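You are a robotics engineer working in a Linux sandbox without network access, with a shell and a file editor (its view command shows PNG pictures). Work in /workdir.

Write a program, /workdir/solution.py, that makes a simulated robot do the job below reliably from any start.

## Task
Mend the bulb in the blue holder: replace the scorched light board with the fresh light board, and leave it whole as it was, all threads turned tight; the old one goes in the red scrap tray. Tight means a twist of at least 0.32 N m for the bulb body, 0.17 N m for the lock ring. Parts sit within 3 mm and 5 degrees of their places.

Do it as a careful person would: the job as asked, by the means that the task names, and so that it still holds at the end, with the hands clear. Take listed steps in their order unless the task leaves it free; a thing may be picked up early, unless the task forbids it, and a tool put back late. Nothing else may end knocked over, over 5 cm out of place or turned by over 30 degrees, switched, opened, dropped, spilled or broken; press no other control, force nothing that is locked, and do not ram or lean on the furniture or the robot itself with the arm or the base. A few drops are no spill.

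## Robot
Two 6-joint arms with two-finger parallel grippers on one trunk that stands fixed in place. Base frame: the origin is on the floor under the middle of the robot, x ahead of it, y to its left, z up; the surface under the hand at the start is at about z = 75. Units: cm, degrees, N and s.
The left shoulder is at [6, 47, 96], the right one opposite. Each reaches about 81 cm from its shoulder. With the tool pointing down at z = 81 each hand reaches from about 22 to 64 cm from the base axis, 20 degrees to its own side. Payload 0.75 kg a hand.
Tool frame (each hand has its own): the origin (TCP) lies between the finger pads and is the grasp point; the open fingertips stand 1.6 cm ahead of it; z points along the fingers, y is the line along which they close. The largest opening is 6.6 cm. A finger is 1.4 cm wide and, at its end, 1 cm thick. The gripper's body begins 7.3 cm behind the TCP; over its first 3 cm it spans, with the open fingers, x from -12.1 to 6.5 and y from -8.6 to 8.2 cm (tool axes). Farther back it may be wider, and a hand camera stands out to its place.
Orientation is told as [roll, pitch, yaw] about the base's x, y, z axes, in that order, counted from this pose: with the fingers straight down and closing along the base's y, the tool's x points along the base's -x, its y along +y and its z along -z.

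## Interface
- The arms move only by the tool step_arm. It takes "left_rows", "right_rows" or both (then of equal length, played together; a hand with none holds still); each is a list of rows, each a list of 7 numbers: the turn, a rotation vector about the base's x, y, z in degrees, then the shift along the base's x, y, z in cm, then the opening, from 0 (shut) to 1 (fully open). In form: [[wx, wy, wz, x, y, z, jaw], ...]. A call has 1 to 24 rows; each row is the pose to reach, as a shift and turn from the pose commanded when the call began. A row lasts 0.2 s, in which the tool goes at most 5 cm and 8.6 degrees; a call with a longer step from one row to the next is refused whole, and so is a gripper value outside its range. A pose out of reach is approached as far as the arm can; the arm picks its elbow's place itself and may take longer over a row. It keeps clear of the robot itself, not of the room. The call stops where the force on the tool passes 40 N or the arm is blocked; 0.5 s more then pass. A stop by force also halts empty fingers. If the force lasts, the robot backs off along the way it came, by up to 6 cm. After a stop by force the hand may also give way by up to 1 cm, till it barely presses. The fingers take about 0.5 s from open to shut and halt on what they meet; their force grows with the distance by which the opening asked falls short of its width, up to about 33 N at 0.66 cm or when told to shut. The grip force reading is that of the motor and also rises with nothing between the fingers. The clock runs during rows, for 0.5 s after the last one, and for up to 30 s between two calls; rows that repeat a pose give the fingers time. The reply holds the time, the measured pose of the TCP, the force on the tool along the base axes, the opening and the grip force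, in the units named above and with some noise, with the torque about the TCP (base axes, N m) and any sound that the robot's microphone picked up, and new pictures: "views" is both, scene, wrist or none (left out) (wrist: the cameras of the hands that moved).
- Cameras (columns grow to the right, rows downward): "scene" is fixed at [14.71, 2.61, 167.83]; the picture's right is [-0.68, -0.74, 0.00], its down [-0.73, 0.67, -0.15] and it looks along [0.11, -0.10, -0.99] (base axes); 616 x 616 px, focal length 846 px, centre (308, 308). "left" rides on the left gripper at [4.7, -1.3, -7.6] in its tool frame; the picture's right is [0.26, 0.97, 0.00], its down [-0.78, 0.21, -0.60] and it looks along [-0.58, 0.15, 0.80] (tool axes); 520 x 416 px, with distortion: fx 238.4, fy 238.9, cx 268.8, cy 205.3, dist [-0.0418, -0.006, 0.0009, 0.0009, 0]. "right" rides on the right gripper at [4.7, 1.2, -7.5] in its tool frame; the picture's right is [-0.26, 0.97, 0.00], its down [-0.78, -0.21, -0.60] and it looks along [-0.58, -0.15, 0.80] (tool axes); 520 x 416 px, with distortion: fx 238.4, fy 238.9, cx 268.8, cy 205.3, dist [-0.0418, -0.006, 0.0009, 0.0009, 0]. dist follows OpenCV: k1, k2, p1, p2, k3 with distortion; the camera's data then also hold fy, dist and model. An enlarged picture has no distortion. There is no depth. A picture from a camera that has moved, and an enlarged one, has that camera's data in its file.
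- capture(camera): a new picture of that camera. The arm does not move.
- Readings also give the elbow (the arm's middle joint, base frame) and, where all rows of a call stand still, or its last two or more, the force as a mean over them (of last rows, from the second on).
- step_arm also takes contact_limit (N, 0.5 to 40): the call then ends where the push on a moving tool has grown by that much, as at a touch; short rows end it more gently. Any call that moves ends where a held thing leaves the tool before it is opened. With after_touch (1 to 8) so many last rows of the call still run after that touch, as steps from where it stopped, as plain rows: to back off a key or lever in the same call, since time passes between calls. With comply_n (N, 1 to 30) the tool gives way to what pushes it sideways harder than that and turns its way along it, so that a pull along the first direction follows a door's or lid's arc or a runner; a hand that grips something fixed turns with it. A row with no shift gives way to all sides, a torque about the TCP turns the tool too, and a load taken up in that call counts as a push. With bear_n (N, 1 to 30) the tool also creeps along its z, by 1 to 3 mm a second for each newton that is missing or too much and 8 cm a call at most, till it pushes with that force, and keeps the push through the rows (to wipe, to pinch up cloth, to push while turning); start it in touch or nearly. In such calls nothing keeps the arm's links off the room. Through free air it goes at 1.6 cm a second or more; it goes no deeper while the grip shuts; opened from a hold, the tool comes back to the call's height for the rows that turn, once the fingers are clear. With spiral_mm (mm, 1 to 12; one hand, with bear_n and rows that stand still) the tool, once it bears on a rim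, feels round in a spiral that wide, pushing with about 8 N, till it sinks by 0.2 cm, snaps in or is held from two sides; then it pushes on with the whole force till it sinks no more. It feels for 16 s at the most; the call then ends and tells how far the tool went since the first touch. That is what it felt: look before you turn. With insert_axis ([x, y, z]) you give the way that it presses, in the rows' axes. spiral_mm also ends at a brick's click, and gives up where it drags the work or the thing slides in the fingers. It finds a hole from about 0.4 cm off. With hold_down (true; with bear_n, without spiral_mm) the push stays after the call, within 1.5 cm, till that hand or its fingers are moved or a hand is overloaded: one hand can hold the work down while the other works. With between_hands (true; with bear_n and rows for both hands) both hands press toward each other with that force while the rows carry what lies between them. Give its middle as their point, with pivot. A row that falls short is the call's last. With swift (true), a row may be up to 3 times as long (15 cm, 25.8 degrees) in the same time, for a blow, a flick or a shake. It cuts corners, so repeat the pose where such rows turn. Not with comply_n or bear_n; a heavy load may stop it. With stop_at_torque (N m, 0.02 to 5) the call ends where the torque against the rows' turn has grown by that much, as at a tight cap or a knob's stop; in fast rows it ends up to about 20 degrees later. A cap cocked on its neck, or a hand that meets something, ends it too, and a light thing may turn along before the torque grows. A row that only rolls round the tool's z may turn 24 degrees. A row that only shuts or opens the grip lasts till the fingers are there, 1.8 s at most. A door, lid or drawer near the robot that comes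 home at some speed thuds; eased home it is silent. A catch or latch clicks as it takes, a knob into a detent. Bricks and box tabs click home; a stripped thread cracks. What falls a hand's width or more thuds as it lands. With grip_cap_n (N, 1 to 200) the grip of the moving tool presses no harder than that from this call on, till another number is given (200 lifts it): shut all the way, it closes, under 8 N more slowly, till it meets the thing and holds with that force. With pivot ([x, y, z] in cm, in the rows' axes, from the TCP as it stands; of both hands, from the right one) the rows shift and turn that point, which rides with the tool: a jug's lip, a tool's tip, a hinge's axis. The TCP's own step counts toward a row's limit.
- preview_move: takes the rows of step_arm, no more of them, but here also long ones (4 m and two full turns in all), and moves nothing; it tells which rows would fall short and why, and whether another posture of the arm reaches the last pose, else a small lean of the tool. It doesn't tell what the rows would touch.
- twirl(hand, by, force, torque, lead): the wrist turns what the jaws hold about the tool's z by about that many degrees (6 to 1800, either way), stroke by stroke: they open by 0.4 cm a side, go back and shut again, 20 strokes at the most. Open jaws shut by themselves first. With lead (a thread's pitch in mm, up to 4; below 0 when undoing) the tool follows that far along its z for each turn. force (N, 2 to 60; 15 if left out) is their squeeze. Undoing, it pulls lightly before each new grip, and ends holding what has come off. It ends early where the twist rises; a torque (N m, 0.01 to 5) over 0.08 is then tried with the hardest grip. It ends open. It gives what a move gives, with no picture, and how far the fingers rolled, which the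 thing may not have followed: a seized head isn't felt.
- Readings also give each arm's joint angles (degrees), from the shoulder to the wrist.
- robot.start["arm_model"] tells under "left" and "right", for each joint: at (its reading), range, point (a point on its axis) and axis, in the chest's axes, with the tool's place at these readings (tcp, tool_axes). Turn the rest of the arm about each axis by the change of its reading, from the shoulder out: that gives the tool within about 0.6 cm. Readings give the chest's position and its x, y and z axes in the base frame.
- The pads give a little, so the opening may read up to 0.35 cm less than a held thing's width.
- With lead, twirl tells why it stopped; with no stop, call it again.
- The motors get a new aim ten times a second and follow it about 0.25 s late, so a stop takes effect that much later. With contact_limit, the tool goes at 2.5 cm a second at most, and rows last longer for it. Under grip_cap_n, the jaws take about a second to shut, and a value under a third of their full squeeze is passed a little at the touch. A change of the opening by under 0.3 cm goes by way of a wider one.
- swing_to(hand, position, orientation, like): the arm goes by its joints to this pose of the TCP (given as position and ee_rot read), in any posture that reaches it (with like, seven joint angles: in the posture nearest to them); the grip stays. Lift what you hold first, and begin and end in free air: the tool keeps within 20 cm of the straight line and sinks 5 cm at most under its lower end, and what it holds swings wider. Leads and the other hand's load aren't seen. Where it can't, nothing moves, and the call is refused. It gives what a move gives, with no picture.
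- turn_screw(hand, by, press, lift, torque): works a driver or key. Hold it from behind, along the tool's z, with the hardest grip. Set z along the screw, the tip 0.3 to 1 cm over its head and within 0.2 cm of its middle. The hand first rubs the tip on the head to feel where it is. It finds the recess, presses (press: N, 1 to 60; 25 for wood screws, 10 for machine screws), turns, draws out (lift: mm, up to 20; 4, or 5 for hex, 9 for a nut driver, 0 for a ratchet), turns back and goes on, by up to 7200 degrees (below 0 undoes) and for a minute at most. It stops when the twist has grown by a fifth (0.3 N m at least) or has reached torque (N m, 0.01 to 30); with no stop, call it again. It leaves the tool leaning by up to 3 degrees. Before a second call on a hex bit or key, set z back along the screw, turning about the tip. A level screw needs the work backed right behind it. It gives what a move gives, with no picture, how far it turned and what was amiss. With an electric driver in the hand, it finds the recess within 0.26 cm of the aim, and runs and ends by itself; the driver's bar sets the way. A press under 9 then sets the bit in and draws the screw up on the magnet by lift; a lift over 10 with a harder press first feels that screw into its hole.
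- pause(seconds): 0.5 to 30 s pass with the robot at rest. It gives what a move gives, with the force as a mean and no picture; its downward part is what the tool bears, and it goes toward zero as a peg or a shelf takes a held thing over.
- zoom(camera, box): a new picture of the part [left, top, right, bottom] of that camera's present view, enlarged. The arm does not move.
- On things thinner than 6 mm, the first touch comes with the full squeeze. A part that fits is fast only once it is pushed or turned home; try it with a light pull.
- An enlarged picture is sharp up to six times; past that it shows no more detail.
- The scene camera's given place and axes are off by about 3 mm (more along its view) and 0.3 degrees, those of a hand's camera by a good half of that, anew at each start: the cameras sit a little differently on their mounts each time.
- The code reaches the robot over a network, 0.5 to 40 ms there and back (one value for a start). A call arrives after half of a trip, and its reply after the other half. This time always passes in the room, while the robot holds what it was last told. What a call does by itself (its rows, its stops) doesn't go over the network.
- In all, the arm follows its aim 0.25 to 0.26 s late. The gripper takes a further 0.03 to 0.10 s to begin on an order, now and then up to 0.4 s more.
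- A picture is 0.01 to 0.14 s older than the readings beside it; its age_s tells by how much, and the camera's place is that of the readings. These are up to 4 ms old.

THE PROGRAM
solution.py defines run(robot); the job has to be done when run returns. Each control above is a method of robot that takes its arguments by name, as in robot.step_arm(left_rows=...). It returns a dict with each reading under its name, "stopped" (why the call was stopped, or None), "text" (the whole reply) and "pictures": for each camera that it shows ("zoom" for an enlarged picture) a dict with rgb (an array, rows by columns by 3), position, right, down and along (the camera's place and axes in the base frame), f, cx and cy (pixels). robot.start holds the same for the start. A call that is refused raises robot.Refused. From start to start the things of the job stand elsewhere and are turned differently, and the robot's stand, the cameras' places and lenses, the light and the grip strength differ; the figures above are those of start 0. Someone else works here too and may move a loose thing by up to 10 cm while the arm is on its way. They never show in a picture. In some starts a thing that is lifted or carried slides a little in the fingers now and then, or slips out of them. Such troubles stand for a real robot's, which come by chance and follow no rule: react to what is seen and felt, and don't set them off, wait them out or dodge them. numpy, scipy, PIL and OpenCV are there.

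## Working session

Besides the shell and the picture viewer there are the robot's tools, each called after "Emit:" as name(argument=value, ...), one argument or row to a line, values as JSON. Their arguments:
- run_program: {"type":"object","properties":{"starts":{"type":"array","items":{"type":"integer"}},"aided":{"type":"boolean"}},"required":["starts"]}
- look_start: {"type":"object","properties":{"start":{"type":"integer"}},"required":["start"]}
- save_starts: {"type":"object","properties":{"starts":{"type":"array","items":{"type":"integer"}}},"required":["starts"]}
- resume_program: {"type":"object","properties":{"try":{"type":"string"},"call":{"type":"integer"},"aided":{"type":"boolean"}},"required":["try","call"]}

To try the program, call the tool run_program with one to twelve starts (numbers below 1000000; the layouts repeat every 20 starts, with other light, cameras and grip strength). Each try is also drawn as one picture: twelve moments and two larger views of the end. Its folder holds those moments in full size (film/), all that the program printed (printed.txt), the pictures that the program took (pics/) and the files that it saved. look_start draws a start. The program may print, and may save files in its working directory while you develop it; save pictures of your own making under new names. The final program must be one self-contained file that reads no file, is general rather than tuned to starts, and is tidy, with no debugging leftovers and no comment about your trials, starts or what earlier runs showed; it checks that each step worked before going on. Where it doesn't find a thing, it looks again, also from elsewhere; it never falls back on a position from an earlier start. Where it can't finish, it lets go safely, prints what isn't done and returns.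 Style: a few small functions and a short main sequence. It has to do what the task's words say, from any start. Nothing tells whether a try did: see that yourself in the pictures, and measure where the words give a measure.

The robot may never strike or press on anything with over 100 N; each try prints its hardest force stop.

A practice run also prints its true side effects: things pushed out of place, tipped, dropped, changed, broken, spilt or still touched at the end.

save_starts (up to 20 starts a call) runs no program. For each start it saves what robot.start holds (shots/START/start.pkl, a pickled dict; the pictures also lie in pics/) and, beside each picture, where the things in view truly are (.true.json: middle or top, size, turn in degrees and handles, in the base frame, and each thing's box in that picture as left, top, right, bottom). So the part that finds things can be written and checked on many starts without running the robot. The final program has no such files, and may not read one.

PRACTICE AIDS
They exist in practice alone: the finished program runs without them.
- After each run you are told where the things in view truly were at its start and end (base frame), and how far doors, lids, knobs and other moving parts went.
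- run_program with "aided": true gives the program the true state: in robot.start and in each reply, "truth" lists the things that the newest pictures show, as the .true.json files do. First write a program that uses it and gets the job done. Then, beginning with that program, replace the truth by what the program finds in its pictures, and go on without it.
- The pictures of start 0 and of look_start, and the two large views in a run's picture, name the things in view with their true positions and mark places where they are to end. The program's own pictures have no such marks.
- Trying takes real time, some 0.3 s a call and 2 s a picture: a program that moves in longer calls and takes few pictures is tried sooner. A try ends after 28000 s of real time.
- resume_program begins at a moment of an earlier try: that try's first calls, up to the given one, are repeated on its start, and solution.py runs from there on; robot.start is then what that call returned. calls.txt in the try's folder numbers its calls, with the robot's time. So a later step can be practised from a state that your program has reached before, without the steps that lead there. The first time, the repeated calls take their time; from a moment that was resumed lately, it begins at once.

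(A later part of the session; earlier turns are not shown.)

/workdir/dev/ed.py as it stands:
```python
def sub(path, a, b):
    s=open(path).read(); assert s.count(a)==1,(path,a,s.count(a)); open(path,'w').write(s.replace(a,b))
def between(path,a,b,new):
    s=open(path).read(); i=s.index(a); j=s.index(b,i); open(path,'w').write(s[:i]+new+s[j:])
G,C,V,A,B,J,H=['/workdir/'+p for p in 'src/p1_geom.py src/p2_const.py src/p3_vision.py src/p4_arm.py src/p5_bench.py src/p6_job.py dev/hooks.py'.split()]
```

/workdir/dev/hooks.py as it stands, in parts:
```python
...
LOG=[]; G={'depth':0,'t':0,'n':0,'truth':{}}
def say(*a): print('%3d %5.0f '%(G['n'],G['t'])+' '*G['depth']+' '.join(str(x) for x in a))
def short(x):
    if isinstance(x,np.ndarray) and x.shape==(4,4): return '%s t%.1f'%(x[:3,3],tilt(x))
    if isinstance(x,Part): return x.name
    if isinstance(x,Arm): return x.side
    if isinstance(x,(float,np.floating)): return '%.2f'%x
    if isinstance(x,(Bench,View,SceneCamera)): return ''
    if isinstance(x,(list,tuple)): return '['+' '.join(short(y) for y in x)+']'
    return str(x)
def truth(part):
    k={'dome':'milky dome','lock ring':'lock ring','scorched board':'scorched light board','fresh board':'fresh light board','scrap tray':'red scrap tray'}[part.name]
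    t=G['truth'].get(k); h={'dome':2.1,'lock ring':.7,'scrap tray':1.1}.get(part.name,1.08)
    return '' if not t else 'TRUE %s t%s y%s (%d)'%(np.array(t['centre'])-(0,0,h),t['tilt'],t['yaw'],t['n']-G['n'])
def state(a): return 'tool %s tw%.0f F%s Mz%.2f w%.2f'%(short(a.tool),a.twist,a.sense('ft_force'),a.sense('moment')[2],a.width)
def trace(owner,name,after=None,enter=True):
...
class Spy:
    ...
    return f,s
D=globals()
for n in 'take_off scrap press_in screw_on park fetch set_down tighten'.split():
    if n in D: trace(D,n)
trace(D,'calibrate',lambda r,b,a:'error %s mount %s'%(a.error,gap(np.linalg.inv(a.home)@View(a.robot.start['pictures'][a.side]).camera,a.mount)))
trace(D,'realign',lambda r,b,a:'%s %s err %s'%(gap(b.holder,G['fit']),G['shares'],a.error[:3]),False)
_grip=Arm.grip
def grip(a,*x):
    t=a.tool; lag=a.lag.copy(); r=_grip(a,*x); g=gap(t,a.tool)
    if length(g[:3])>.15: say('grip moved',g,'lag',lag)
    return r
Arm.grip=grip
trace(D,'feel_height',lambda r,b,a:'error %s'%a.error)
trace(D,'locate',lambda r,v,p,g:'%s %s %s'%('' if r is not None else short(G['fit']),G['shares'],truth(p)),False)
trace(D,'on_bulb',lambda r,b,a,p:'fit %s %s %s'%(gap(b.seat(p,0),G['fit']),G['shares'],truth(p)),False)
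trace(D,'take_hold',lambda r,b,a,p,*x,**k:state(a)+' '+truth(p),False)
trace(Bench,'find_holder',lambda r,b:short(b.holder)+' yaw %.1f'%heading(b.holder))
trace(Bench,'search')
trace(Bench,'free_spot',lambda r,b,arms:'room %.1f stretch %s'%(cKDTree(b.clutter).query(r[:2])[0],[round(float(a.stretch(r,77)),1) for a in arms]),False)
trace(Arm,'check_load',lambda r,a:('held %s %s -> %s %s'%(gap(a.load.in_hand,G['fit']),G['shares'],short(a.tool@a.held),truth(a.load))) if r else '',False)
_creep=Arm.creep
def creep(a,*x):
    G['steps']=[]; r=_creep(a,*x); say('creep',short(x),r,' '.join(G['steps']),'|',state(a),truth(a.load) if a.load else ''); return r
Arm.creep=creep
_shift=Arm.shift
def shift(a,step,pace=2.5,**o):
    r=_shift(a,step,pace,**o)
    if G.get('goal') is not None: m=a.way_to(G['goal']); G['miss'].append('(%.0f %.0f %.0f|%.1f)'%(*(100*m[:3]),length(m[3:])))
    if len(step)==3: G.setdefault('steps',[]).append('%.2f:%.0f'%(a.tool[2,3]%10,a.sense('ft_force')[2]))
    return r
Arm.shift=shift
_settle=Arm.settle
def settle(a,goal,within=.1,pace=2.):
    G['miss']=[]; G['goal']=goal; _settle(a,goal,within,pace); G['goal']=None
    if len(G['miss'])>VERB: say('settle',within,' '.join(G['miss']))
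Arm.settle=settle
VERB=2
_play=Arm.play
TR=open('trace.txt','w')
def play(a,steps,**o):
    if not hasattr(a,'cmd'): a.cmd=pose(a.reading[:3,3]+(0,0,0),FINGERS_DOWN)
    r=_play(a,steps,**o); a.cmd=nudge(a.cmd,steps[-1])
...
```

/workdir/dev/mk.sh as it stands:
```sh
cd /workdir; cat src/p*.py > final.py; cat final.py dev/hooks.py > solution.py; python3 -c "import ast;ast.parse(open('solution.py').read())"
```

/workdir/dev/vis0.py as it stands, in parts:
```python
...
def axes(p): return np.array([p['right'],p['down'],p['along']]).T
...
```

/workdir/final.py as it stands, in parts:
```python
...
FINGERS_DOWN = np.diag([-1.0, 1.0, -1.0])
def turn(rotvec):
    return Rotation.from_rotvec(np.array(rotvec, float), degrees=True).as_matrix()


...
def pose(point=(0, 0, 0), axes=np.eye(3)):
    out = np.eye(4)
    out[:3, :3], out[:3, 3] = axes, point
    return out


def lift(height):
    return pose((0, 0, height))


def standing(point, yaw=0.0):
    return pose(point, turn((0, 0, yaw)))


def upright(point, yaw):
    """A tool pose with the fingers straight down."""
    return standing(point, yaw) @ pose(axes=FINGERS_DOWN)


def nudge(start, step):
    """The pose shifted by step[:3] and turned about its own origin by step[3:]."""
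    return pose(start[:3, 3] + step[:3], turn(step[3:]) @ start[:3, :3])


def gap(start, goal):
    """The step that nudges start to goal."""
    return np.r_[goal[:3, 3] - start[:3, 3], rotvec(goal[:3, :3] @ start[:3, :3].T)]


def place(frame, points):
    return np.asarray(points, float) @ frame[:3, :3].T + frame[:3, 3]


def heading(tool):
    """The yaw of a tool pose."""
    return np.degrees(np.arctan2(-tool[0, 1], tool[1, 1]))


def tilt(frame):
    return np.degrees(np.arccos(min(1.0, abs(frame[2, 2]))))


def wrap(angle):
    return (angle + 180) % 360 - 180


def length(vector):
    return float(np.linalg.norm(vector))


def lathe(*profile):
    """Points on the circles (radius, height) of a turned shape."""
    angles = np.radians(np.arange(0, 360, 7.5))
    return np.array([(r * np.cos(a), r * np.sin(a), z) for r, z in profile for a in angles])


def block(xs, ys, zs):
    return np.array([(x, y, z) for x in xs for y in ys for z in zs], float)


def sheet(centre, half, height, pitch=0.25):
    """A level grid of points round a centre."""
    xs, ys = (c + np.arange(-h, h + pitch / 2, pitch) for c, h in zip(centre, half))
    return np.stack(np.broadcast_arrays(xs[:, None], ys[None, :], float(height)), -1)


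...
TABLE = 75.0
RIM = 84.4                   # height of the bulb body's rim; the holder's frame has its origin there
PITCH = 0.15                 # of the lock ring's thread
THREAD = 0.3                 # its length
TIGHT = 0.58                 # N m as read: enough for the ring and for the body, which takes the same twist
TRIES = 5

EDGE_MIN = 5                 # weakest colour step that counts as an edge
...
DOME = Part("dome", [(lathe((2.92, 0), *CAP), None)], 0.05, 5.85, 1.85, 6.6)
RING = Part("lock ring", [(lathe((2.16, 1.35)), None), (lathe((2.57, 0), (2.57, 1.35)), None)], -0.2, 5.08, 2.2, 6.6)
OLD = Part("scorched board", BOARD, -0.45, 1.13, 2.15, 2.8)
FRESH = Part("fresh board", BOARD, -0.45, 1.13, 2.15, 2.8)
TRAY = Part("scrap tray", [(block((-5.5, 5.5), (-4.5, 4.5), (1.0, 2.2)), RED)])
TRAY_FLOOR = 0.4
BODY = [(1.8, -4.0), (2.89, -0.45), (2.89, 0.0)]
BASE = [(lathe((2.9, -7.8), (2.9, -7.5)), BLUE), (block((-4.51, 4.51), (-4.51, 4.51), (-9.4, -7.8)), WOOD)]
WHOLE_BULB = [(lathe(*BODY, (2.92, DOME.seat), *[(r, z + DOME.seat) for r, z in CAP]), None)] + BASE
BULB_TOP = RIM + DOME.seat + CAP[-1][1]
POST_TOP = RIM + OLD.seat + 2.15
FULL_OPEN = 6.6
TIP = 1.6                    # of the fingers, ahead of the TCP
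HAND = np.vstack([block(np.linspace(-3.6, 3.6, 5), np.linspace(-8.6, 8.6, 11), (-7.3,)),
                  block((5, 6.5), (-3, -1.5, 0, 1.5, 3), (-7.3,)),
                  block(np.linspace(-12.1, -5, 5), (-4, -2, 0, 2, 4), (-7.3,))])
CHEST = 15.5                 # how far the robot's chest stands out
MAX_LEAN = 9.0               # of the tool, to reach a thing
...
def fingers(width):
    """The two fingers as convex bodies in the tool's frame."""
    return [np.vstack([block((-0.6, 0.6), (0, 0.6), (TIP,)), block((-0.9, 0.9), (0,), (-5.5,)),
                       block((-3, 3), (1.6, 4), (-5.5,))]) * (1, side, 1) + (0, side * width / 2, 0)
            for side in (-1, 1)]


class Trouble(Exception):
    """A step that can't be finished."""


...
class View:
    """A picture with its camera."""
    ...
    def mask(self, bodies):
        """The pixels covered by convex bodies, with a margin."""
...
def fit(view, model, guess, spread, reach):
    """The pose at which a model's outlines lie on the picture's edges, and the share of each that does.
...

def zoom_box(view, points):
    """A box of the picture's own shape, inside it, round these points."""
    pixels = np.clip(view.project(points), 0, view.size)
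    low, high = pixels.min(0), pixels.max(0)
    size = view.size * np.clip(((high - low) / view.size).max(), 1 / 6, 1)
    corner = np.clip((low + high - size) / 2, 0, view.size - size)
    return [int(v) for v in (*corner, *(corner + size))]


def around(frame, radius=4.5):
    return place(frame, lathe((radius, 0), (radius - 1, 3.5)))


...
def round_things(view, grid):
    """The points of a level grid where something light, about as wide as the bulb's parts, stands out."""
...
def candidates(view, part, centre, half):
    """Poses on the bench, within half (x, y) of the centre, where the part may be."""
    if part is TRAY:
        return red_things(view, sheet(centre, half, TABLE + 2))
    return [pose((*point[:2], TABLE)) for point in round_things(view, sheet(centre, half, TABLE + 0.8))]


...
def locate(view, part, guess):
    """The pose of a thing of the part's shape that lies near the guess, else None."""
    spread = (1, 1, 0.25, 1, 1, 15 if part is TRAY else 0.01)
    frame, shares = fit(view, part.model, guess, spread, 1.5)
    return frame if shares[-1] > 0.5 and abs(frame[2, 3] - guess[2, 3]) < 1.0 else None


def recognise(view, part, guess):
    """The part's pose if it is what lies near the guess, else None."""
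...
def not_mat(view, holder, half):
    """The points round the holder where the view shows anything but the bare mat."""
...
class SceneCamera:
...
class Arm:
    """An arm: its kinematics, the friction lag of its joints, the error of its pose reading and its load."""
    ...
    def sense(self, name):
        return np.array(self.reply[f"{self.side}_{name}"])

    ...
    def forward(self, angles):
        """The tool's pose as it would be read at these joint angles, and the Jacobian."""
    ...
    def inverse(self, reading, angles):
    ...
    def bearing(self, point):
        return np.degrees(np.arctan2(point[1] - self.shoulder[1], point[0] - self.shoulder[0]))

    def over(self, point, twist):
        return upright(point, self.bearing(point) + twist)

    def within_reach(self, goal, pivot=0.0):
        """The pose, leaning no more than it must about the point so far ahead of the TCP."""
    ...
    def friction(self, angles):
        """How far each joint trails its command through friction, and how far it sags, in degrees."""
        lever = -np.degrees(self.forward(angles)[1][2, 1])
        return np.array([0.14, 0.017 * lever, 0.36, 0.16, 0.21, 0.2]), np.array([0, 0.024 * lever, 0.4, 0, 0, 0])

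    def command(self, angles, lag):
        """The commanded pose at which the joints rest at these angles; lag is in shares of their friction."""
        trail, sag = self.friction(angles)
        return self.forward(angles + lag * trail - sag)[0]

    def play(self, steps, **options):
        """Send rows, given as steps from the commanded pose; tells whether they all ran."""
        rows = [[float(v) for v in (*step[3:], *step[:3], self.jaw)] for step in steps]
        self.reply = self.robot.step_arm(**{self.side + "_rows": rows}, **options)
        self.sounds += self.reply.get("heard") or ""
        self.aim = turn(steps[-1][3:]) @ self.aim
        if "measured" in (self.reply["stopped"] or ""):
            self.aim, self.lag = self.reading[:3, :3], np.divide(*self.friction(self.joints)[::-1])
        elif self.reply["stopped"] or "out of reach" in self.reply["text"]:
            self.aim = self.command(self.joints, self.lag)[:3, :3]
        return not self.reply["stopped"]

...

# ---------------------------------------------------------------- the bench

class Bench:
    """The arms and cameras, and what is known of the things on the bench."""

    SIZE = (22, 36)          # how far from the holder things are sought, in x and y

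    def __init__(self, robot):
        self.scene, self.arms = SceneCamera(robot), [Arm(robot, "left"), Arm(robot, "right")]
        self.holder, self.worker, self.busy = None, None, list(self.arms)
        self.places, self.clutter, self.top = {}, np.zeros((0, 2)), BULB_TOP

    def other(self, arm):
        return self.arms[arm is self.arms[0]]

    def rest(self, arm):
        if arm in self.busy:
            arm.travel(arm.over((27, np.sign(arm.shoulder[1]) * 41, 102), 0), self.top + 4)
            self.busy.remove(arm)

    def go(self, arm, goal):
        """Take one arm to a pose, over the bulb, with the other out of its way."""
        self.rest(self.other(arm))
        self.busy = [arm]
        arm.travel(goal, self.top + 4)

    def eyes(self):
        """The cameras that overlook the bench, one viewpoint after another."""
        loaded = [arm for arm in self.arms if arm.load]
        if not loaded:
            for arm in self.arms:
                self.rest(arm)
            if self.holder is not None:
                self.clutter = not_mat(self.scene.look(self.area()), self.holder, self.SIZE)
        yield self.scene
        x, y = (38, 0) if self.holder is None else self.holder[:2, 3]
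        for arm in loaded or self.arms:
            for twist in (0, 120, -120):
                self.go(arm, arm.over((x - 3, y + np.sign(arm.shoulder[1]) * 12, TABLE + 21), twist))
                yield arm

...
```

View /workdir/pics/show.png

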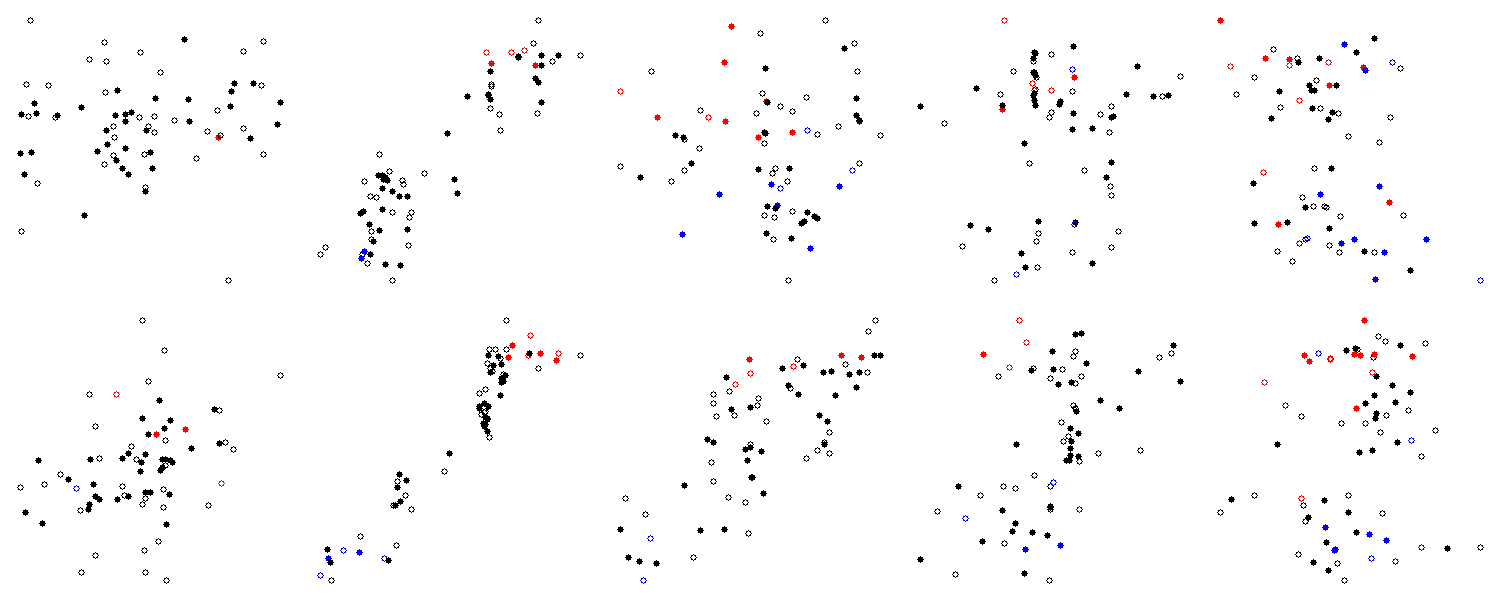

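```bash
cd /workdir; cp src/p*.py old/; cat > dev/edit1.py <<'E'
exec(open('/workdir/dev/ed.py').read())
sub(C,'TRIES = 5\n','TRIES = 8                    # attempts at each step\n')
sub(C,'-0.2, 5.08, 2.2, 6.6)','-0.2, 5.08, 1.85, 6.6)')
sub(C,'''class Trouble(Exception):
    """A step that can't be finished."""
''','''class Mishap(Exception):
    """An attempt at a step went wrong."""


class Trouble(Exception):
    """A step can't be finished."""
''')
s=open(A).read(); i=s.index('    def play(self')
s=s[:i]+'''    def shoulder_lag(self):
        """The lag of the joint that bears the arm, which shows in the force reading."""
        tool, jacobian = self.forward(self.joints)
        sweep = np.degrees(jacobian[:3, 1]) + np.cross(jacobian[3:, 1], tool[:3, :3] @ self.wrist)
        torque = sweep @ self.sense("ft_force") + 100 * jacobian[3:, 1] @ self.sense("moment")
        return (torque / sweep[2] + 1.0) / 3.1

    def play(self, steps, **options):
        """Send rows, given as steps from the commanded pose; a knock or a lost load is a mishap."""
        rows = [[float(v) for v in (*step[3:], *step[:3], self.jaw)] for step in steps]
        self.reply = self.robot.step_arm(**{self.side + "_rows": rows}, **options)
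        stopped, part = self.reply["stopped"] or "", self.load
        self.sounds += self.reply.get("heard") or ""
        self.aim = turn(steps[-1][3:]) @ self.aim
        if "measured" in stopped:
            self.aim, self.lag = self.reading[:3, :3], np.divide(*self.friction(self.joints)[::-1])
        elif stopped or "out of reach" in self.reply["text"]:
            self.aim = self.command(self.joints, self.lag)[:3, :3]
        self.lag[1] = self.shoulder_lag()
        if part and ("left the tool" in stopped or abs(self.width - part.width) > 0.45):
            self.open(part.opening)
            raise Mishap(f"the {part.name} isn't in the fingers")
        if stopped and "stop_at_torque" not in options:
            raise Mishap(f"the {self.side} hand met something")

    def shift(self, step, pace=2.5):
        """Move by a step in a straight line, pace cm a row, taking up each joint's lag on the way."""
        step = np.r_[step, np.zeros(6 - len(step))]
        count = int(np.clip(np.ceil(max(length(step[:3]) / pace, length(step[3:]) / 5)), 1, 23))
        first = angles = turned = self.joints
        origin, base = self.forward(first)[0], self.command(first, self.lag)
        lag, way, steps = self.lag, np.zeros(6), []
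        for share in np.arange(1, count + 1) / count:
            angles = self.inverse(nudge(origin, step * share), angles)
            contrary = (angles[1] - turned[1]) * step[2] > 0
            going = np.abs(angles - turned) > (0.03, 0.3 if contrary else 0.05, 0.08, 0.1, 0.1, 0.3)
            way = np.where(going, np.sign(angles - turned), way)
            lag = np.where(going & (way * lag < 0.6), way, lag)
            turned = np.where(going, angles, turned)
            steps.append(gap(base, self.command(angles, lag)))
        self.lag = lag
        self.play([steps[0] / 2] * (length(steps[0][:3]) > 3.5) + steps)
        last = self.joints
        moved = np.abs(last - first) > (0.1, 0.2, 0.25, 0.3, 0.35, 0.3)
        way = np.where(np.abs(last - first) < 3, np.sign(last - first), way)
        self.lag = np.where(moved, way, np.clip(lag + (angles - last) / self.friction(last)[0], -2, 2))
        self.lag[1] = self.shoulder_lag()

    def relax(self):
        """Take the lag out of the joints, so that the tool neither presses nor drifts."""
        step = gap(self.command(self.joints, self.lag), self.command(self.joints, 0))
        self.lag = np.zeros(6)
        self.play([step / 2, step])

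    def way_to(self, goal):
        return gap(self.reading, nudge(self.within_reach(goal), -self.error))

    def swivel(self, miss):
        """The step that makes up a sideways miss with the wrist, whose joints are the finest."""
        side = np.r_[miss[:2], 0] * min(1.0, 0.3 / (length(miss[:2]) + 1e-9))
        return np.r_[side, np.degrees(np.cross(self.tool[:3, 2], side) / length(self.wrist))]

    def move(self, goal, pace=2.5):
        self.shift(self.way_to(goal), pace)

    def settle(self, goal, within=0.1, pace=2.0):
        """Move to a pose and correct until the tool rests within so many cm of it, sideways."""
        for attempt in range(14):
            miss, slack = self.way_to(goal), 1 + attempt / 12
            if (length(miss[:2]) > 0.3 + within or abs(miss[2]) > (0.1 + within) * slack
                    or length(miss[3:]) > (1.2 + 4 * within) * slack):
                self.shift(miss * (1 if length(miss[:3]) > 0.5 else 0.75), pace)
            elif length(miss[:2]) > within * slack:
                self.shift(0.8 * self.swivel(miss))
            else:
                return

    def roll(self, angle, rise=0.0, pace=20.0, **options):
        """Turn the last joint alone, clockwise as seen from behind the hand."""
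        count = int(np.clip(np.ceil(abs(angle) / pace), 1, 24))
        self.lag[5] = -np.sign(angle * self.axes[-1, 2])
        self.play([np.r_[0, 0, rise, self.aim[:, 2] * angle] * (k + 1) / count for k in range(count)], **options)

    def travel(self, goal, height):
        """Go to a pose by way of a height that is clear of everything."""
        if self.tool[2, 3] < height - 0.7:
            self.move(lift(height - self.tool[2, 3]) @ self.tool)
        spin = self.twist - wrap(heading(goal) - self.bearing(goal[:3, 3]))
        if abs(spin) > 25:
            self.roll(spin)
        self.move(lift(max(0.0, height - goal[2, 3])) @ goal)
        if goal[2, 3] < height - 0.7:
            self.move(goal)

    def lower(self, goal, force=12.0, until=None):
        """Go down to a pose in short steps; tells whether the tool got there before that force or sound came."""
        self.sounds = ""
        for _ in range(50):
            miss, push = self.way_to(goal), self.sense("ft_force")[2]
            if miss[2] > -0.08:
                return True
            if push > force or until and until in self.sounds:
                break
            steer = 0.7 * self.swivel(miss) * (push < 5 and length(miss[:2]) > 0.05)
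            self.shift(steer + (0, 0, np.clip(miss[2] / 3, -0.5, -0.14), 0, 0, 0))
        return False

    def pull(self, force):
        """Pull the load gently upward; tells whether it came along before that force was reached."""
        start = self.tool[2, 3]
        for _ in range(30):
            self.shift((0, 0, 0.18))
            if self.tool[2, 3] > start + 0.7 or -self.sense("ft_force")[2] > force:
                break
        return self.tool[2, 3] > start + 0.7

    def open(self, width=FULL_OPEN):
        gripping, self.load = self.load, None
        if gripping:
            self.relax()
        self.jaw = width / FULL_OPEN
        if abs(self.width - width) > 0.15:
            self.play([np.zeros(6)] * 2)

    def grip(self, part, point, force=20):
        """Shut the fingers on a part that stands at this point."""
        self.relax()
        self.jaw, self.load, self.held = 0.0, part, part.in_hand
        self.play([np.zeros(6)] * 2, grip_cap_n=force)
        offset = gap(part.in_hand, np.linalg.inv(self.tool) @ standing(point, heading(self.tool)))
        self.held = nudge(part.in_hand, offset * (1, 0, 1, 0, 1, 0))

    def look(self, points, past_load=True):
        """An enlarged picture of these points from the hand's camera, placed where it truly is."""
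        self.lens.camera = self.tool @ self.mount
        view = View(self.robot.zoom(camera=self.side, box=zoom_box(self.lens, points))["pictures"]["zoom"])
        view.camera = self.mount
        carried = [place(self.held, self.load.points * 1.08)] if self.load and past_load else []
        view.blind = view.mask(fingers(self.width) + carried)
        view.camera = self.tool @ self.mount
        return view

    def check_load(self):
        """See how the load now sits in the fingers, along which it may have slid."""
        view = self.look(around(self.tool @ self.held, 4.0), past_load=False)
        view.camera = self.mount
        held, shares = best(fit(view, self.load.model, lift(slide) @ self.held, (0.2, 0.06, 0.2, 1, 3, 0.01), 0.6)
                            for slide in (0, 0.45, 0.9))
        if min(shares) > 0.35:
            self.held = held

    def carrying(self, frame):
        """The tool's pose that brings the load to a frame."""
        return frame @ np.linalg.inv(self.held)
'''
open(A,'w').write(s)
sub(V,'''def zoom_box(view''','''def best(fits):
    return max(fits, key=lambda found: sum(found[1]))


def zoom_box(view''')
sub(V,'if shares[-1] > 0.5 and abs','if shares[-1] > 0.5 and min(shares) > 0.35 and abs')
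open(B,'w').write('''

# ---------------------------------------------------------------- the bench

class Bench:
    """The arms and cameras, and what is known of the things on the bench."""

    SIZE = (22, 36)          # how far from the holder things are sought, in x and y

    def __init__(self, robot):
        self.scene, self.arms = SceneCamera(robot), [Arm(robot, "left"), Arm(robot, "right")]
        self.holder, self.worker, self.busy = None, None, list(self.arms)
        self.places, self.clutter, self.top = {}, np.zeros((0, 2)), BULB_TOP

    def other(self, arm):
        return self.arms[arm is self.arms[0]]

    def rest(self, arm):
        if arm in self.busy:
            arm.travel(arm.over((27, np.sign(arm.shoulder[1]) * 41, 102), 0), self.top + 4)
            self.busy.remove(arm)

    def go(self, arm, goal):
        """Take one arm to a pose, over the bulb, with the other out of its way."""
        self.rest(self.other(arm))
        self.busy = [arm]
        arm.travel(goal, self.top + 4)

    def eyes(self):
        """The cameras that overlook the bench, one viewpoint after another."""
        loaded = [arm for arm in self.arms if arm.load]
        if not loaded:
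            for arm in self.arms:
                self.rest(arm)
            if self.holder is not None:
                self.clutter = not_mat(self.scene.look(self.area()), self.holder, self.SIZE)
        yield self.scene
        x, y = (38, 0) if self.holder is None else self.holder[:2, 3]
        for arm in loaded or self.arms:
            for twist in (0, 120, -120):
                self.go(arm, arm.over((x - 3, y + np.sign(arm.shoulder[1]) * 12, TABLE + 21), twist))
                yield arm

    def area(self):
        return sheet(self.holder[:2, 3], self.SIZE, TABLE, 4).reshape(-1, 3)

    def find_holder(self):
        for eye in self.eyes():
            grid = sheet((40, 0), (24, 32), RIM + 1.6)
            for point in round_things(eye.look(grid.reshape(-1, 3)), grid):
                view = eye.look(place(pose(point), block((-7, 7), (-7, 7), (-11, 3))))
                guesses = [standing((*point[:2], RIM), yaw) for yaw in (0, 30, -30)]
                frame, shares = best(fit(view, WHOLE_BULB[::2], guess, (2, 2, 0.3, 1, 1, 15), 1.5) for guess in guesses)
                if min(shares) > 0.55:
                    self.holder = standing((*frame[:2, 3], RIM), heading(frame))
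                    self.places = {part: self.seat(part) for part in (DOME, RING, OLD)}
                    return
        raise Trouble("the bulb in its holder is nowhere to be seen")

    def seat(self, part, yaw=0.0, rise=0.0):
        return standing(self.holder[:3, 3] + (0, 0, part.seat + rise), yaw)

    def where(self, part):
        """Where a part is: in a hand, else as last seen, else as a search finds it."""
        for arm in self.arms:
            if arm.load is part:
                return arm.tool @ arm.held
        if part not in self.places:
            self.places[part] = self.search(part)
        return self.places[part]

    def fitted(self, part):
        """Whether a part is in its seat on the bulb, or so nearly that it may be fast."""
        return length(gap(self.seat(part), self.where(part))[:3]) < 0.55

    def search(self, part):
        for eye in self.eyes():
            for guess in candidates(eye.look(self.area()), part, self.holder[:2, 3], self.SIZE):
                frame = recognise(eye.look(around(guess, 8 if part is TRAY else 5)), part, guess)
                if frame is not None:
                    return frame
            frame = self.on_bulb(part) if eye is self.scene and self.worker and part is not TRAY else None
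            if frame is not None:
                return frame
        raise Trouble(f"the {part.name} is nowhere to be seen")

    def on_bulb(self, part):
        """Look at the bulb from just above: the pose of the part on it, or None if it isn't there."""
        arm = self.worker
        self.go(arm, arm.over((*self.holder[:2, 3], self.top + 4), np.clip(arm.twist, -150, 150)))
        arm.open()
        self.realign(arm)
        view = arm.look(around(self.seat(part)))
        frame, shares = best(fit(view, part.model, self.seat(part, 0, rise), (0.2, 0.2, 0.2, 3, 3, 0.01), 0.4 + rise)
                             for rise in (0, 0.4, 0.8))
        return frame if min(shares) > 0.45 else None

    def spy(self, arm, part):
        """Look from close by at a part where it was last seen, and give its pose."""
        guess = self.places.pop(part)
        frame = locate(arm.look(around(guess, 8 if part is TRAY else 4.8)), part, guess)
        if frame is None:
            raise Mishap(f"the {part.name} isn't where it was")
        self.places[part] = frame
        return frame

    def realign(self, arm):
        """Refine an arm's error by a look at the holder's foot from just over the bulb."""
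        view = arm.look(around(self.holder, 5))
        view.blind |= view.mask([place(self.holder, lathe(*BODY, (2.95, 1.5)))])
        frame, shares = fit(view, BASE, self.holder, (0.3, 0.3, 0.1, 0.3, 0.3, 1), 0.6)
        if min(shares) > 0.6:
            arm.error[:2] -= gap(self.holder, frame)[:2]

    def clear_of(self, point):
        """The clutter without what stands at this point."""
        return self.clutter[np.linalg.norm(self.clutter - point[:2], axis=1) > 3.9]

    def best_yaw(self, arm, part, point):
        """The yaw at which the hand, at a part on the bench, keeps clearest of all else."""
        clutter = cKDTree(self.clear_of(point))
        tips = block((-0.7, 0.7), np.outer((-1, 1), part.opening / 2 + np.array([0.8, 1.8])).ravel(), (TIP,))

        def merit(twist):
            tool = arm.within_reach(arm.over(point + (0, 0, part.grasp), twist))
            hand = place(tool, HAND)
            beside = np.linalg.norm(hand[:, :2] - self.holder[:2, 3], axis=1) - 3
            room = min(np.maximum(beside, hand[:, 2] - self.top).min(), hand[:, 0].min() - CHEST)
            room = min(room, 2) + min(clutter.query(place(tool, tips)[:, :2])[0].min(), 1.5)
            return room - 0.002 * abs(twist - arm.twist)

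        return arm.bearing(point) + max(range(-150, 151, 10), key=merit)

    def free_spot(self, arms):
        """A bare place on the mat near the holder that these arms reach."""
        spots = sheet(self.holder[:2, 3], (9, 20), TABLE, 0.5).reshape(-1, 3)
        room = cKDTree(self.clutter).query(spots[:, :2])[0]
        distance = np.linalg.norm(spots[:, :2] - self.holder[:2, 3], axis=1)
        stretch = np.max([arm.stretch(spots, TABLE + 2) for arm in arms], axis=0)
        merit = (np.minimum(room, 4.3) - 0.12 * np.maximum(stretch + 4, 0) - 0.01 * stretch - 0.04 * distance
                 - 0.5 * np.maximum(11 - distance, 0) - 0.5 * np.maximum(CHEST + 9 - spots[:, 0], 0))
        merit[(room < 3.3) | (stretch > MAX_LEAN)] = -np.inf
        if np.isinf(merit.max()):
            raise Trouble("there is no room on the mat to put a part down")
        return spots[merit.argmax()]


# ---------------------------------------------------------------- calibrating the arms on the bulb

def calibrate(bench, arm):
    """Find the error of an arm's pose reading and its camera's true place; tells whether it saw the bulb enough."""
    holder, mount, readings, cameras = bench.holder, arm.mount, [], []

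    def misfit(errors):
        misses = [gap(nudge(reading, errors[:6]) @ nudge(mount, errors[6:]), camera) / np.repeat((0.03, 0.12), 3)
                  for reading, camera in zip(readings, cameras)]
        return np.r_[np.concatenate(misses), errors[6:] / 0.25]

    for twist in (0, 0, 140, 70, -70, -140):
        goal = arm.within_reach(arm.over(holder[:3, 3] + (0, 0, 8.5 if readings else 11), twist), 9)
        bench.go(arm, goal)
        view = arm.look(place(holder, np.r_[block((-6, 6), (-6, 6), (-8,)), lathe((4.2, 0), (3.7, 3))]))
        frame = holder if readings else fit(view, WHOLE_BULB[::2], holder, (1, 1, 0.7, 4, 4, 3), 3.5)[0]
        frame, shares = fit(view, WHOLE_BULB, frame, (0.5, 0.5, 0.4, 2, 2, 2), 0.8)
        if min(shares[0], shares[2]) > 0.6:
            readings.append(arm.reading)
            cameras.append(holder @ np.linalg.inv(frame) @ view.camera)
            errors = least_squares(misfit, np.r_[arm.error, np.zeros(6)], loss="soft_l1").x
            arm.error, arm.mount = errors[:6], nudge(mount, errors[6:])
    return len(readings) >= 3


def feel_height(bench, arm):
    """Touch the top of the dome with shut fingers, to learn the camera's height over their tips."""
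    touch = arm.over((*bench.holder[:2, 3], BULB_TOP + TIP), 0)
    bench.go(arm, lift(2.4) @ touch)
    arm.open(0)
    arm.settle(lift(1.8) @ touch, 0.25)
    if not arm.lower(lift(-0.7) @ touch, 10) and abs(arm.tool[2, 3] - touch[2, 3]) < 0.7:
        excess = arm.tool[2, 3] - touch[2, 3]
        arm.error[2] -= excess
        arm.mount[2, 3] -= excess
    arm.move(lift(2.4) @ touch)


# ---------------------------------------------------------------- taking parts up and putting them down

def fetch(bench, arm, part):
    """Pick up a part that lies loose, looking at it again on the way down."""
    frame = bench.where(part)
    yaw = bench.best_yaw(arm, part, frame[:3, 3])

    def grasp(height):
        return upright(frame[:3, 3] + (0, 0, part.grasp + height), yaw)

    arm.open(part.opening)
    bench.go(arm, grasp(7))
    for height in (7, 2.4):
        arm.settle(grasp(height), 0.06 * height + 0.05)
        frame = bench.spy(arm, part)
    del bench.places[part]
    arm.settle(grasp(2.4), 0.15)
    if not arm.lower(grasp(0), 10) and arm.tool[2, 3] > grasp(0.6)[2, 3]:
        raise Mishap(f"the fingers don't get round the {part.name}")
    arm.grip(part, frame[:3, 3])
    bench.clutter = bench.clear_of(frame[:3, 3])
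    arm.move(grasp(3), 1)


def take_hold(bench, arm, part, twist, force=20):
    """Grip a part that sits on the bulb, with the hand's axis on the bulb's and the fingertips clear of the rim."""
    point = bench.seat(part)[:3, 3]
    grasp = arm.over(point + (0, 0, part.grasp + 0.4 * (part is RING)), twist)
    arm.open(part.opening)
    if length(arm.way_to(grasp)[:3]) > 1:
        bench.go(arm, lift(bench.top + 4 - grasp[2, 3]) @ grasp)
        arm.settle(lift(2) @ grasp, 0.15)
        bench.realign(arm)
        if not arm.lower(lift(0.05) @ grasp, 10):
            raise Mishap(f"the fingers don't get round the {part.name}")
    elif abs(arm.twist - twist) > 10:
        arm.roll(arm.twist - twist)
    arm.settle(grasp, 0.08, 1)
    bench.places.pop(part, None)
    arm.grip(part, point, force)


def unscrew(bench, arm):
    """Turn the ring back, stroke by stroke, until it comes off; tells whether it did."""
    for stroke in range(1, 7):
        take_hold(bench, arm, RING, -160, 30)
        arm.roll(-20, pace=4)
        arm.roll(-300, PITCH * 0.8, 15)
        if stroke * PITCH * 320 / 360 > THREAD and arm.pull(10):
            return True
    return False


def take_off(bench, arm, part):
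    """Take a part off the bulb."""
    if part is not RING:
        take_hold(bench, arm, part, 0)
    if not (unscrew(bench, arm) if part is RING else arm.pull(25)):
        raise Mishap(f"the {part.name} doesn't come off")
    arm.move(lift(POST_TOP + 4 - arm.tool[2, 3]) @ arm.tool, 1)


def set_down(bench, arm, point, yaw):
    """Lower the load until it rests on a point, and let go."""
    part = arm.load
    arm.check_load()
    goal = arm.carrying(standing(point, yaw))
    arm.settle(lift(4.6) @ goal, 0.3)
    arm.lower(lift(-1.2) @ goal, 9)
    if arm.tool[2, 3] > goal[2, 3] + 0.9:
        raise Mishap(f"something lies where the {part.name} is to go")
    bench.places[part] = pose((*bench.where(part)[:2, 3], point[2]))
    arm.open(part.opening)
    arm.move(lift(4) @ arm.tool, 1)


def park(bench, arm, arms):
    """Put an arm's load down on the mat, within reach of these arms."""
    spot = bench.free_spot(arms)
    yaw = bench.best_yaw(arm, arm.load, spot)
    bench.clutter = np.vstack([bench.clutter, (spot + lathe((1.5, 0), (3, 0)))[:, :2]])
    bench.go(arm, arm.carrying(standing(spot + (0, 0, 5.5), yaw)))
    set_down(bench, arm, spot, yaw)


def strain(bench, arm, part):
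    """How far an arm must lean to get at a part; one that isn't calibrated counts as out of reach."""
    point = bench.where(part)[:3, 3]
    return max(arm.stretch(point, point[2] + 2.5), 0 if arm.calibrated else 2 * MAX_LEAN)


def pick_up(bench, arm, part):
    """Get a part into this hand, by way of the other one if it lies too far off."""
    def grab(hand):
        (take_off if bench.fitted(part) else fetch)(bench, hand, part)

    other = bench.other(arm)
    if not (arm.load or other.load) and strain(bench, arm, part) > max(strain(bench, other, part), MAX_LEAN):
        grab(other)
    if other.load:
        park(bench, other, bench.arms)
    if not arm.load:
        grab(arm)
''')
open(J,'w').write('''

# ---------------------------------------------------------------- the steps of the job

def prepare(bench):
    """Find the things, choose the arm that works on the bulb and calibrate both."""
    bench.find_holder()
    fresh = bench.where(FRESH)
    bench.where(TRAY)
    for arm in bench.arms:
        arm.calibrated = arm.calibrated or calibrate(bench, arm)
    worker = min(bench.arms, key=lambda arm: max(arm.stretch(bench.holder[:2, 3], RIM + 4), -3)
                 + 0.5 * (arm.stretch(fresh[:2, 3], TABLE + 2) > 0))
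    if not worker.calibrated:
        raise Mishap("the hand's camera doesn't make out the bulb")
    feel_height(bench, worker)
    bench.worker = worker


def put_aside(bench, part):
    """Take a part off the bulb and lay it on the mat."""
    if bench.worker.load or bench.where(part)[2, 3] > RIM - 2:
        pick_up(bench, bench.worker, part)
        bench.top = POST_TOP
        park(bench, bench.worker, [bench.worker])


def in_tray(bench):
    offset = place(np.linalg.inv(bench.where(TRAY)), bench.where(OLD)[:3, 3])
    return abs(offset[0]) < 3 and abs(offset[1]) < 2 and not any(arm.load for arm in bench.arms)


def scrap(bench):
    """Take the scorched board out and lay it in the tray."""
    if in_tray(bench):
        return
    arm = min(bench.arms, key=lambda hand: (max(strain(bench, hand, TRAY), MAX_LEAN), not hand.load,
                                            strain(bench, hand, OLD), hand is not bench.worker))
    pick_up(bench, arm, OLD)
    point = bench.where(TRAY)[:3, 3]
    yaw = bench.best_yaw(arm, OLD, point)
    bench.go(arm, arm.carrying(standing(point + (0, 0, 10), yaw)))
    set_down(bench, arm, (*bench.spy(arm, TRAY)[:2, 3], TABLE + TRAY_FLOOR), yaw)
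    bench.spy(arm, OLD)
    if not in_tray(bench):
        raise Mishap("the scorched board isn't in the tray")


def offer(bench, part, rise, twist):
    """Bring a part to just over its seat on the bulb; gives the tool's pose at which it would sit there."""
    arm = bench.worker
    pick_up(bench, arm, part)
    yaw = arm.bearing(bench.holder[:3, 3]) + twist
    bench.go(arm, arm.carrying(bench.seat(part, yaw, POST_TOP + 1.9 - RIM - part.seat)))
    for height, within in ((rise + 1.2, 0.15), (rise, 0.07)):
        arm.check_load()
        bench.realign(arm)
        arm.settle(arm.carrying(bench.seat(part, yaw, height)), within, 1)
    return arm.carrying(bench.seat(part, yaw))


def check_seat(bench, part):
    """Let go of a part and see that it sits home."""
    bench.worker.open(part.opening)
    frame = bench.on_bulb(part)
    if frame is None or length(gap(bench.seat(part), frame)[:3]) > 0.25 or tilt(frame) > 5:
        raise Mishap(f"the {part.name} doesn't sit right")
    bench.places[part] = frame


def press_in(bench, part):
    """Press a part on to the bulb till it snaps home."""
    arm = bench.worker
    home = offer(bench, part, 0.9, 0)
    bench.top = BULB_TOP if part is DOME else POST_TOP
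    arm.lower(lift(-0.5) @ home, 18, "snap")
    if "snap" not in arm.sounds:
        arm.shift((0, 0, 1.5), 0.5)
        raise Mishap(f"the {part.name} doesn't snap home")
    check_seat(bench, part)


def tighten(bench, arm):
    """Turn the ring on until the twist is reached; tells whether it ran down its thread and got tight."""
    turned, whole = 0.0, 360 * THREAD / PITCH
    for _ in range(5):
        take_hold(bench, arm, RING, 160, 200)
        arm.shift((0, 0, -0.1))
        turned += arm.twist
        run = min(300, whole - 110 - turned + arm.twist)
        if run > 20:
            arm.roll(run, -PITCH * run / 360, 12, stop_at_torque=0.35)
        for _ in range(110):
            if arm.sense("moment")[2] > TIGHT:
                return turned - arm.twist > 0.7 * whole
            if arm.twist < -160:
                break
            arm.roll(8 if arm.sense("moment")[2] < 0.2 else 2.5)
        turned -= arm.twist
    return False


def screw_on(bench):
    """Start the ring on its thread and turn it tight."""
    arm = bench.worker
    home = offer(bench, RING, THREAD + 0.6, 150)
    arm.lower(lift(-0.2) @ home, 8)
    arm.roll(30, -0.05, 6)
    if not tighten(bench, arm):
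        raise Mishap("the lock ring doesn't go on tight")
    check_seat(bench, RING)


def check_scrap(bench):
    """See from above that the scorched board still lies in the tray, and put it there if not."""
    for part in (OLD, TRAY):
        bench.places.pop(part, None)
    scrap(bench)


def recover(bench):
    """After a mishap, let go of what may be fast on the bulb, and rise."""
    for arm in bench.busy:
        if arm.load and bench.fitted(arm.load):
            arm.open(arm.load.opening)
        if arm.tool[2, 3] < bench.top + 3:
            arm.shift((0, 0, 2), 1)


def let_go(bench):
    """Put down whatever is held and take both hands clear."""
    for arm in bench.arms:
        if arm.load and bench.fitted(arm.load):
            arm.open(arm.load.opening)
        elif arm.load:
            park(bench, arm, [arm])
    for arm in bench.arms:
        bench.rest(arm)


def attempt(bench, step, *parts):
    """Do a step, again after each mishap; gives the reason if it can't be done."""
    reason = None
    for _ in range(TRIES):
        try:
            if reason:
                recover(bench)
            return step(bench, *parts)
        except (Mishap, bench.scene.robot.Refused) as mishap:
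            reason = str(mishap)
        except Trouble as trouble:
            return str(trouble)
    return reason


STEPS = [("find the things", prepare),
         ("pull the dome off", put_aside, DOME),
         ("unscrew the lock ring", put_aside, RING),
         ("take the scorched board to the scrap tray", scrap),
         ("press the fresh board in", press_in, FRESH),
         ("screw the lock ring tight", screw_on),
         ("press the dome on", press_in, DOME),
         ("see that the scorched board still lies in the tray", check_scrap)]


def run(robot):
    bench = Bench(robot)
    for number, (_, *step) in enumerate(STEPS):
        reason = attempt(bench, *step)
        if reason:
            print(f"Stopped: {reason}. Not done: {'; '.join(name for name, *_ in STEPS[number:])}.")
            break
    reason = attempt(bench, let_go)
    if reason:
        print(f"The hands aren't clear: {reason}.")
''')
# hooks
s=open(H).read(); i=s.index('D=globals()')
s=s[:i]+'''D=globals()
for n in 'take_off scrap press_in screw_on park fetch set_down tighten recover'.split():
    if n in D: trace(D,n)
STEPS=[(n,D[f.__name__],*r) for n,f,*r in STEPS]
def _mi(s,m): Exception.__init__(s,m); say('MISHAP',m)
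Mishap.__init__=_mi
trace(D,'calibrate',lambda r,b,a:'error %s mount %s'%(a.error,gap(np.linalg.inv(a.home)@View(a.robot.start['pictures'][a.side]).camera,a.mount)),False)
trace(Bench,'realign',lambda r,b,a:'%s %s'%(gap(b.holder,G['fit'])[:3],G['shares']),False)
_best=best
def best(fits):
    f,s=_best(fits); G['shares']=np.array(s); G['fit']=f; return f,s
_grip=Arm.grip
def grip(a,*x):
    t=a.tool; r=_grip(a,*x); g=gap(t,a.tool)
    if length(g[:3])>.15: say('grip moved',g)
    return r
Arm.grip=grip
_open=Arm.open
def open_(a,*x):
    t=a.tool; r=_open(a,*x); g=gap(t,a.tool)
    if length(g[:3])>.2: say('open moved',g)
    return r
Arm.open=open_
trace(D,'feel_height',lambda r,b,a:'error %s'%a.error,False)
trace(D,'locate',lambda r,v,p,g:'%s %s %s'%('' if r is not None else short(G['fit']),G['shares'],truth(p)),False)
trace(Bench,'on_bulb',lambda r,b,p:'fit %s %s %s'%(gap(b.seat(p,0),G['fit']),G['shares'],truth(p)),False)
trace(D,'take_hold',lambda r,b,a,p,*x,**k:state(a)+' '+truth(p),False)
trace(Bench,'find_holder',lambda r,b:short(b.holder)+' yaw %.1f'%heading(b.holder),False)
trace(Bench,'search')
trace(Bench,'free_spot',lambda r,b,arms:'room %.1f stretch %s'%(cKDTree(b.clutter).query(r[:2])[0],[round(float(a.stretch(r,77)),1) for a in arms]),False)
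trace(Arm,'check_load',lambda r,a:'held %s %s -> %s %s'%(gap(a.load.in_hand,G['fit']),G['shares'],short(a.tool@a.held),truth(a.load)),False)
def stepped(name):
    f=getattr(Arm,name)
    def g(a,*x):
        G['steps']=[]; r=f(a,*x); say(name,short(x),r,len(G['steps']),' '.join(G['steps'][-7:]),'|',state(a),truth(a.load) if a.load else ''); return r
    setattr(Arm,name,g)
stepped('lower'); stepped('pull')
_shift=Arm.shift
def shift(a,step,pace=2.5):
    r=_shift(a,step,pace)
    if G.get('goal') is not None: m=a.way_to(G['goal']); G['miss'].append('(%.0f %.0f %.0f|%.1f)'%(*(100*m[:3]),length(m[3:])))
    G.setdefault('steps',[]).append('%.2f:%.0f'%(a.tool[2,3]%10,a.sense('ft_force')[2]))
    return r
Arm.shift=shift
_settle=Arm.settle
def settle(a,goal,within=.1,pace=2.):
    G['miss']=[]; G['goal']=goal
    try: _settle(a,goal,within,pace)
    finally: G['goal']=None
    if len(G['miss'])>VERB: say('settle',within,' '.join(G['miss']))
Arm.settle=settle
VERB=3
_play=Arm.play
TR=open('trace.txt','w')
def play(a,steps,**o):
    try: return _play(a,steps,**o)
    finally: print(G['n'],a.side[0],sys._getframe(1).f_code.co_name,len(steps),'step',steps[-1],'tool',a.tool[:3,3],'q',a.joints,'lag',a.lag,'F',a.sense('ft_force'),'w',a.width,file=TR); TR.flush()
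Arm.play=play
_roll=Arm.roll
def roll(a,angle,*x,**o):
    t=a.tool; r=_roll(a,angle,*x,**o)
    if a.load is RING and a.tool[2,3]<87.5 and (abs(angle)>25 or a.sense('moment')[2]>.3): say('roll %.0f'%angle,state(a),truth(RING),'' if G['truth'].get('bulb body',{}).get('yaw',-90)==-90 else 'BODY %s'%G['truth']['bulb body']['yaw'])
    elif not a.load and a.tool[2,3]<87.5 and length(gap(t,a.tool)[:3])>.25: say('rollback moved',gap(t,a.tool)[:3])
    return r
Arm.roll=roll
_run=run
def run(robot):
    try: _run(Spy(robot))
    except Exception: traceback.print_exc(file=sys.stdout)
    pickle.dump(LOG,open('log.pkl','wb'))
    say('END'); print(' '*1400)
'''
open(H,'w').write(s)
E
python3 dev/edit1.py; sh dev/mk.sh; cat > dev/f5.py <<'E'
import re,pickle,sys
exec(open('/workdir/final.py').read())
np.set_printoptions(precision=2,suppress=True,linewidth=220)
class R: start=pickle.load(open('/workdir/shots/6/start.pkl','rb'))
a=Arm(R,'right')
out=pickle.load(open('/workdir/runs/027_start6/x1.pkl','rb'))
for o in out[1:45:3]+out[73::6]:
    q=o['q']; d=a.inverse(o['cmd'],q)-q; tr,sg=a.friction(q)
    rr=Rotation.from_matrix(o['read'][:3,:3]@FINGERS_DOWN).as_euler('xyz',degrees=True)
    a.reply={'right_position':o['read'][:3,3],'right_ee_rot':rr,'right_joint angles':np.insert(q,2,0),'right_ft_force':o['F'],'right_moment':o['M']}
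    print('%.2f %.2f |'%((d[1]+sg[1])/tr[1],a.shoulder_lag()),end=' ')
E
python3 dev/f5.py; python3 -m pyflakes final.py 2>/dev/null
```

```text
1.06 0.94 | 0.92 0.43 | 0.72 0.99 | -0.24 -0.15 | -0.87 -0.13 | -0.78 -0.80 | -0.49 -1.36 | -0.38 -0.53 | 0.95 0.73 | 0.39 1.03 | 0.43 0.56 | 0.41 0.62 | -0.02 -0.04 | -1.32 -0.93 | -0.86 -0.54 | 1.75 0.97 | 0.89 0.97 | 0.84 0.94 | 0.74 1.00 | 0.65 0.56 | 0.68 0.33 | 0.63 0.59 | 0.65 -0.01 | -1.14 -1.06 | -0.45 -0.98 | -0.33 -0.27 | 1.16 1.05 | 
```

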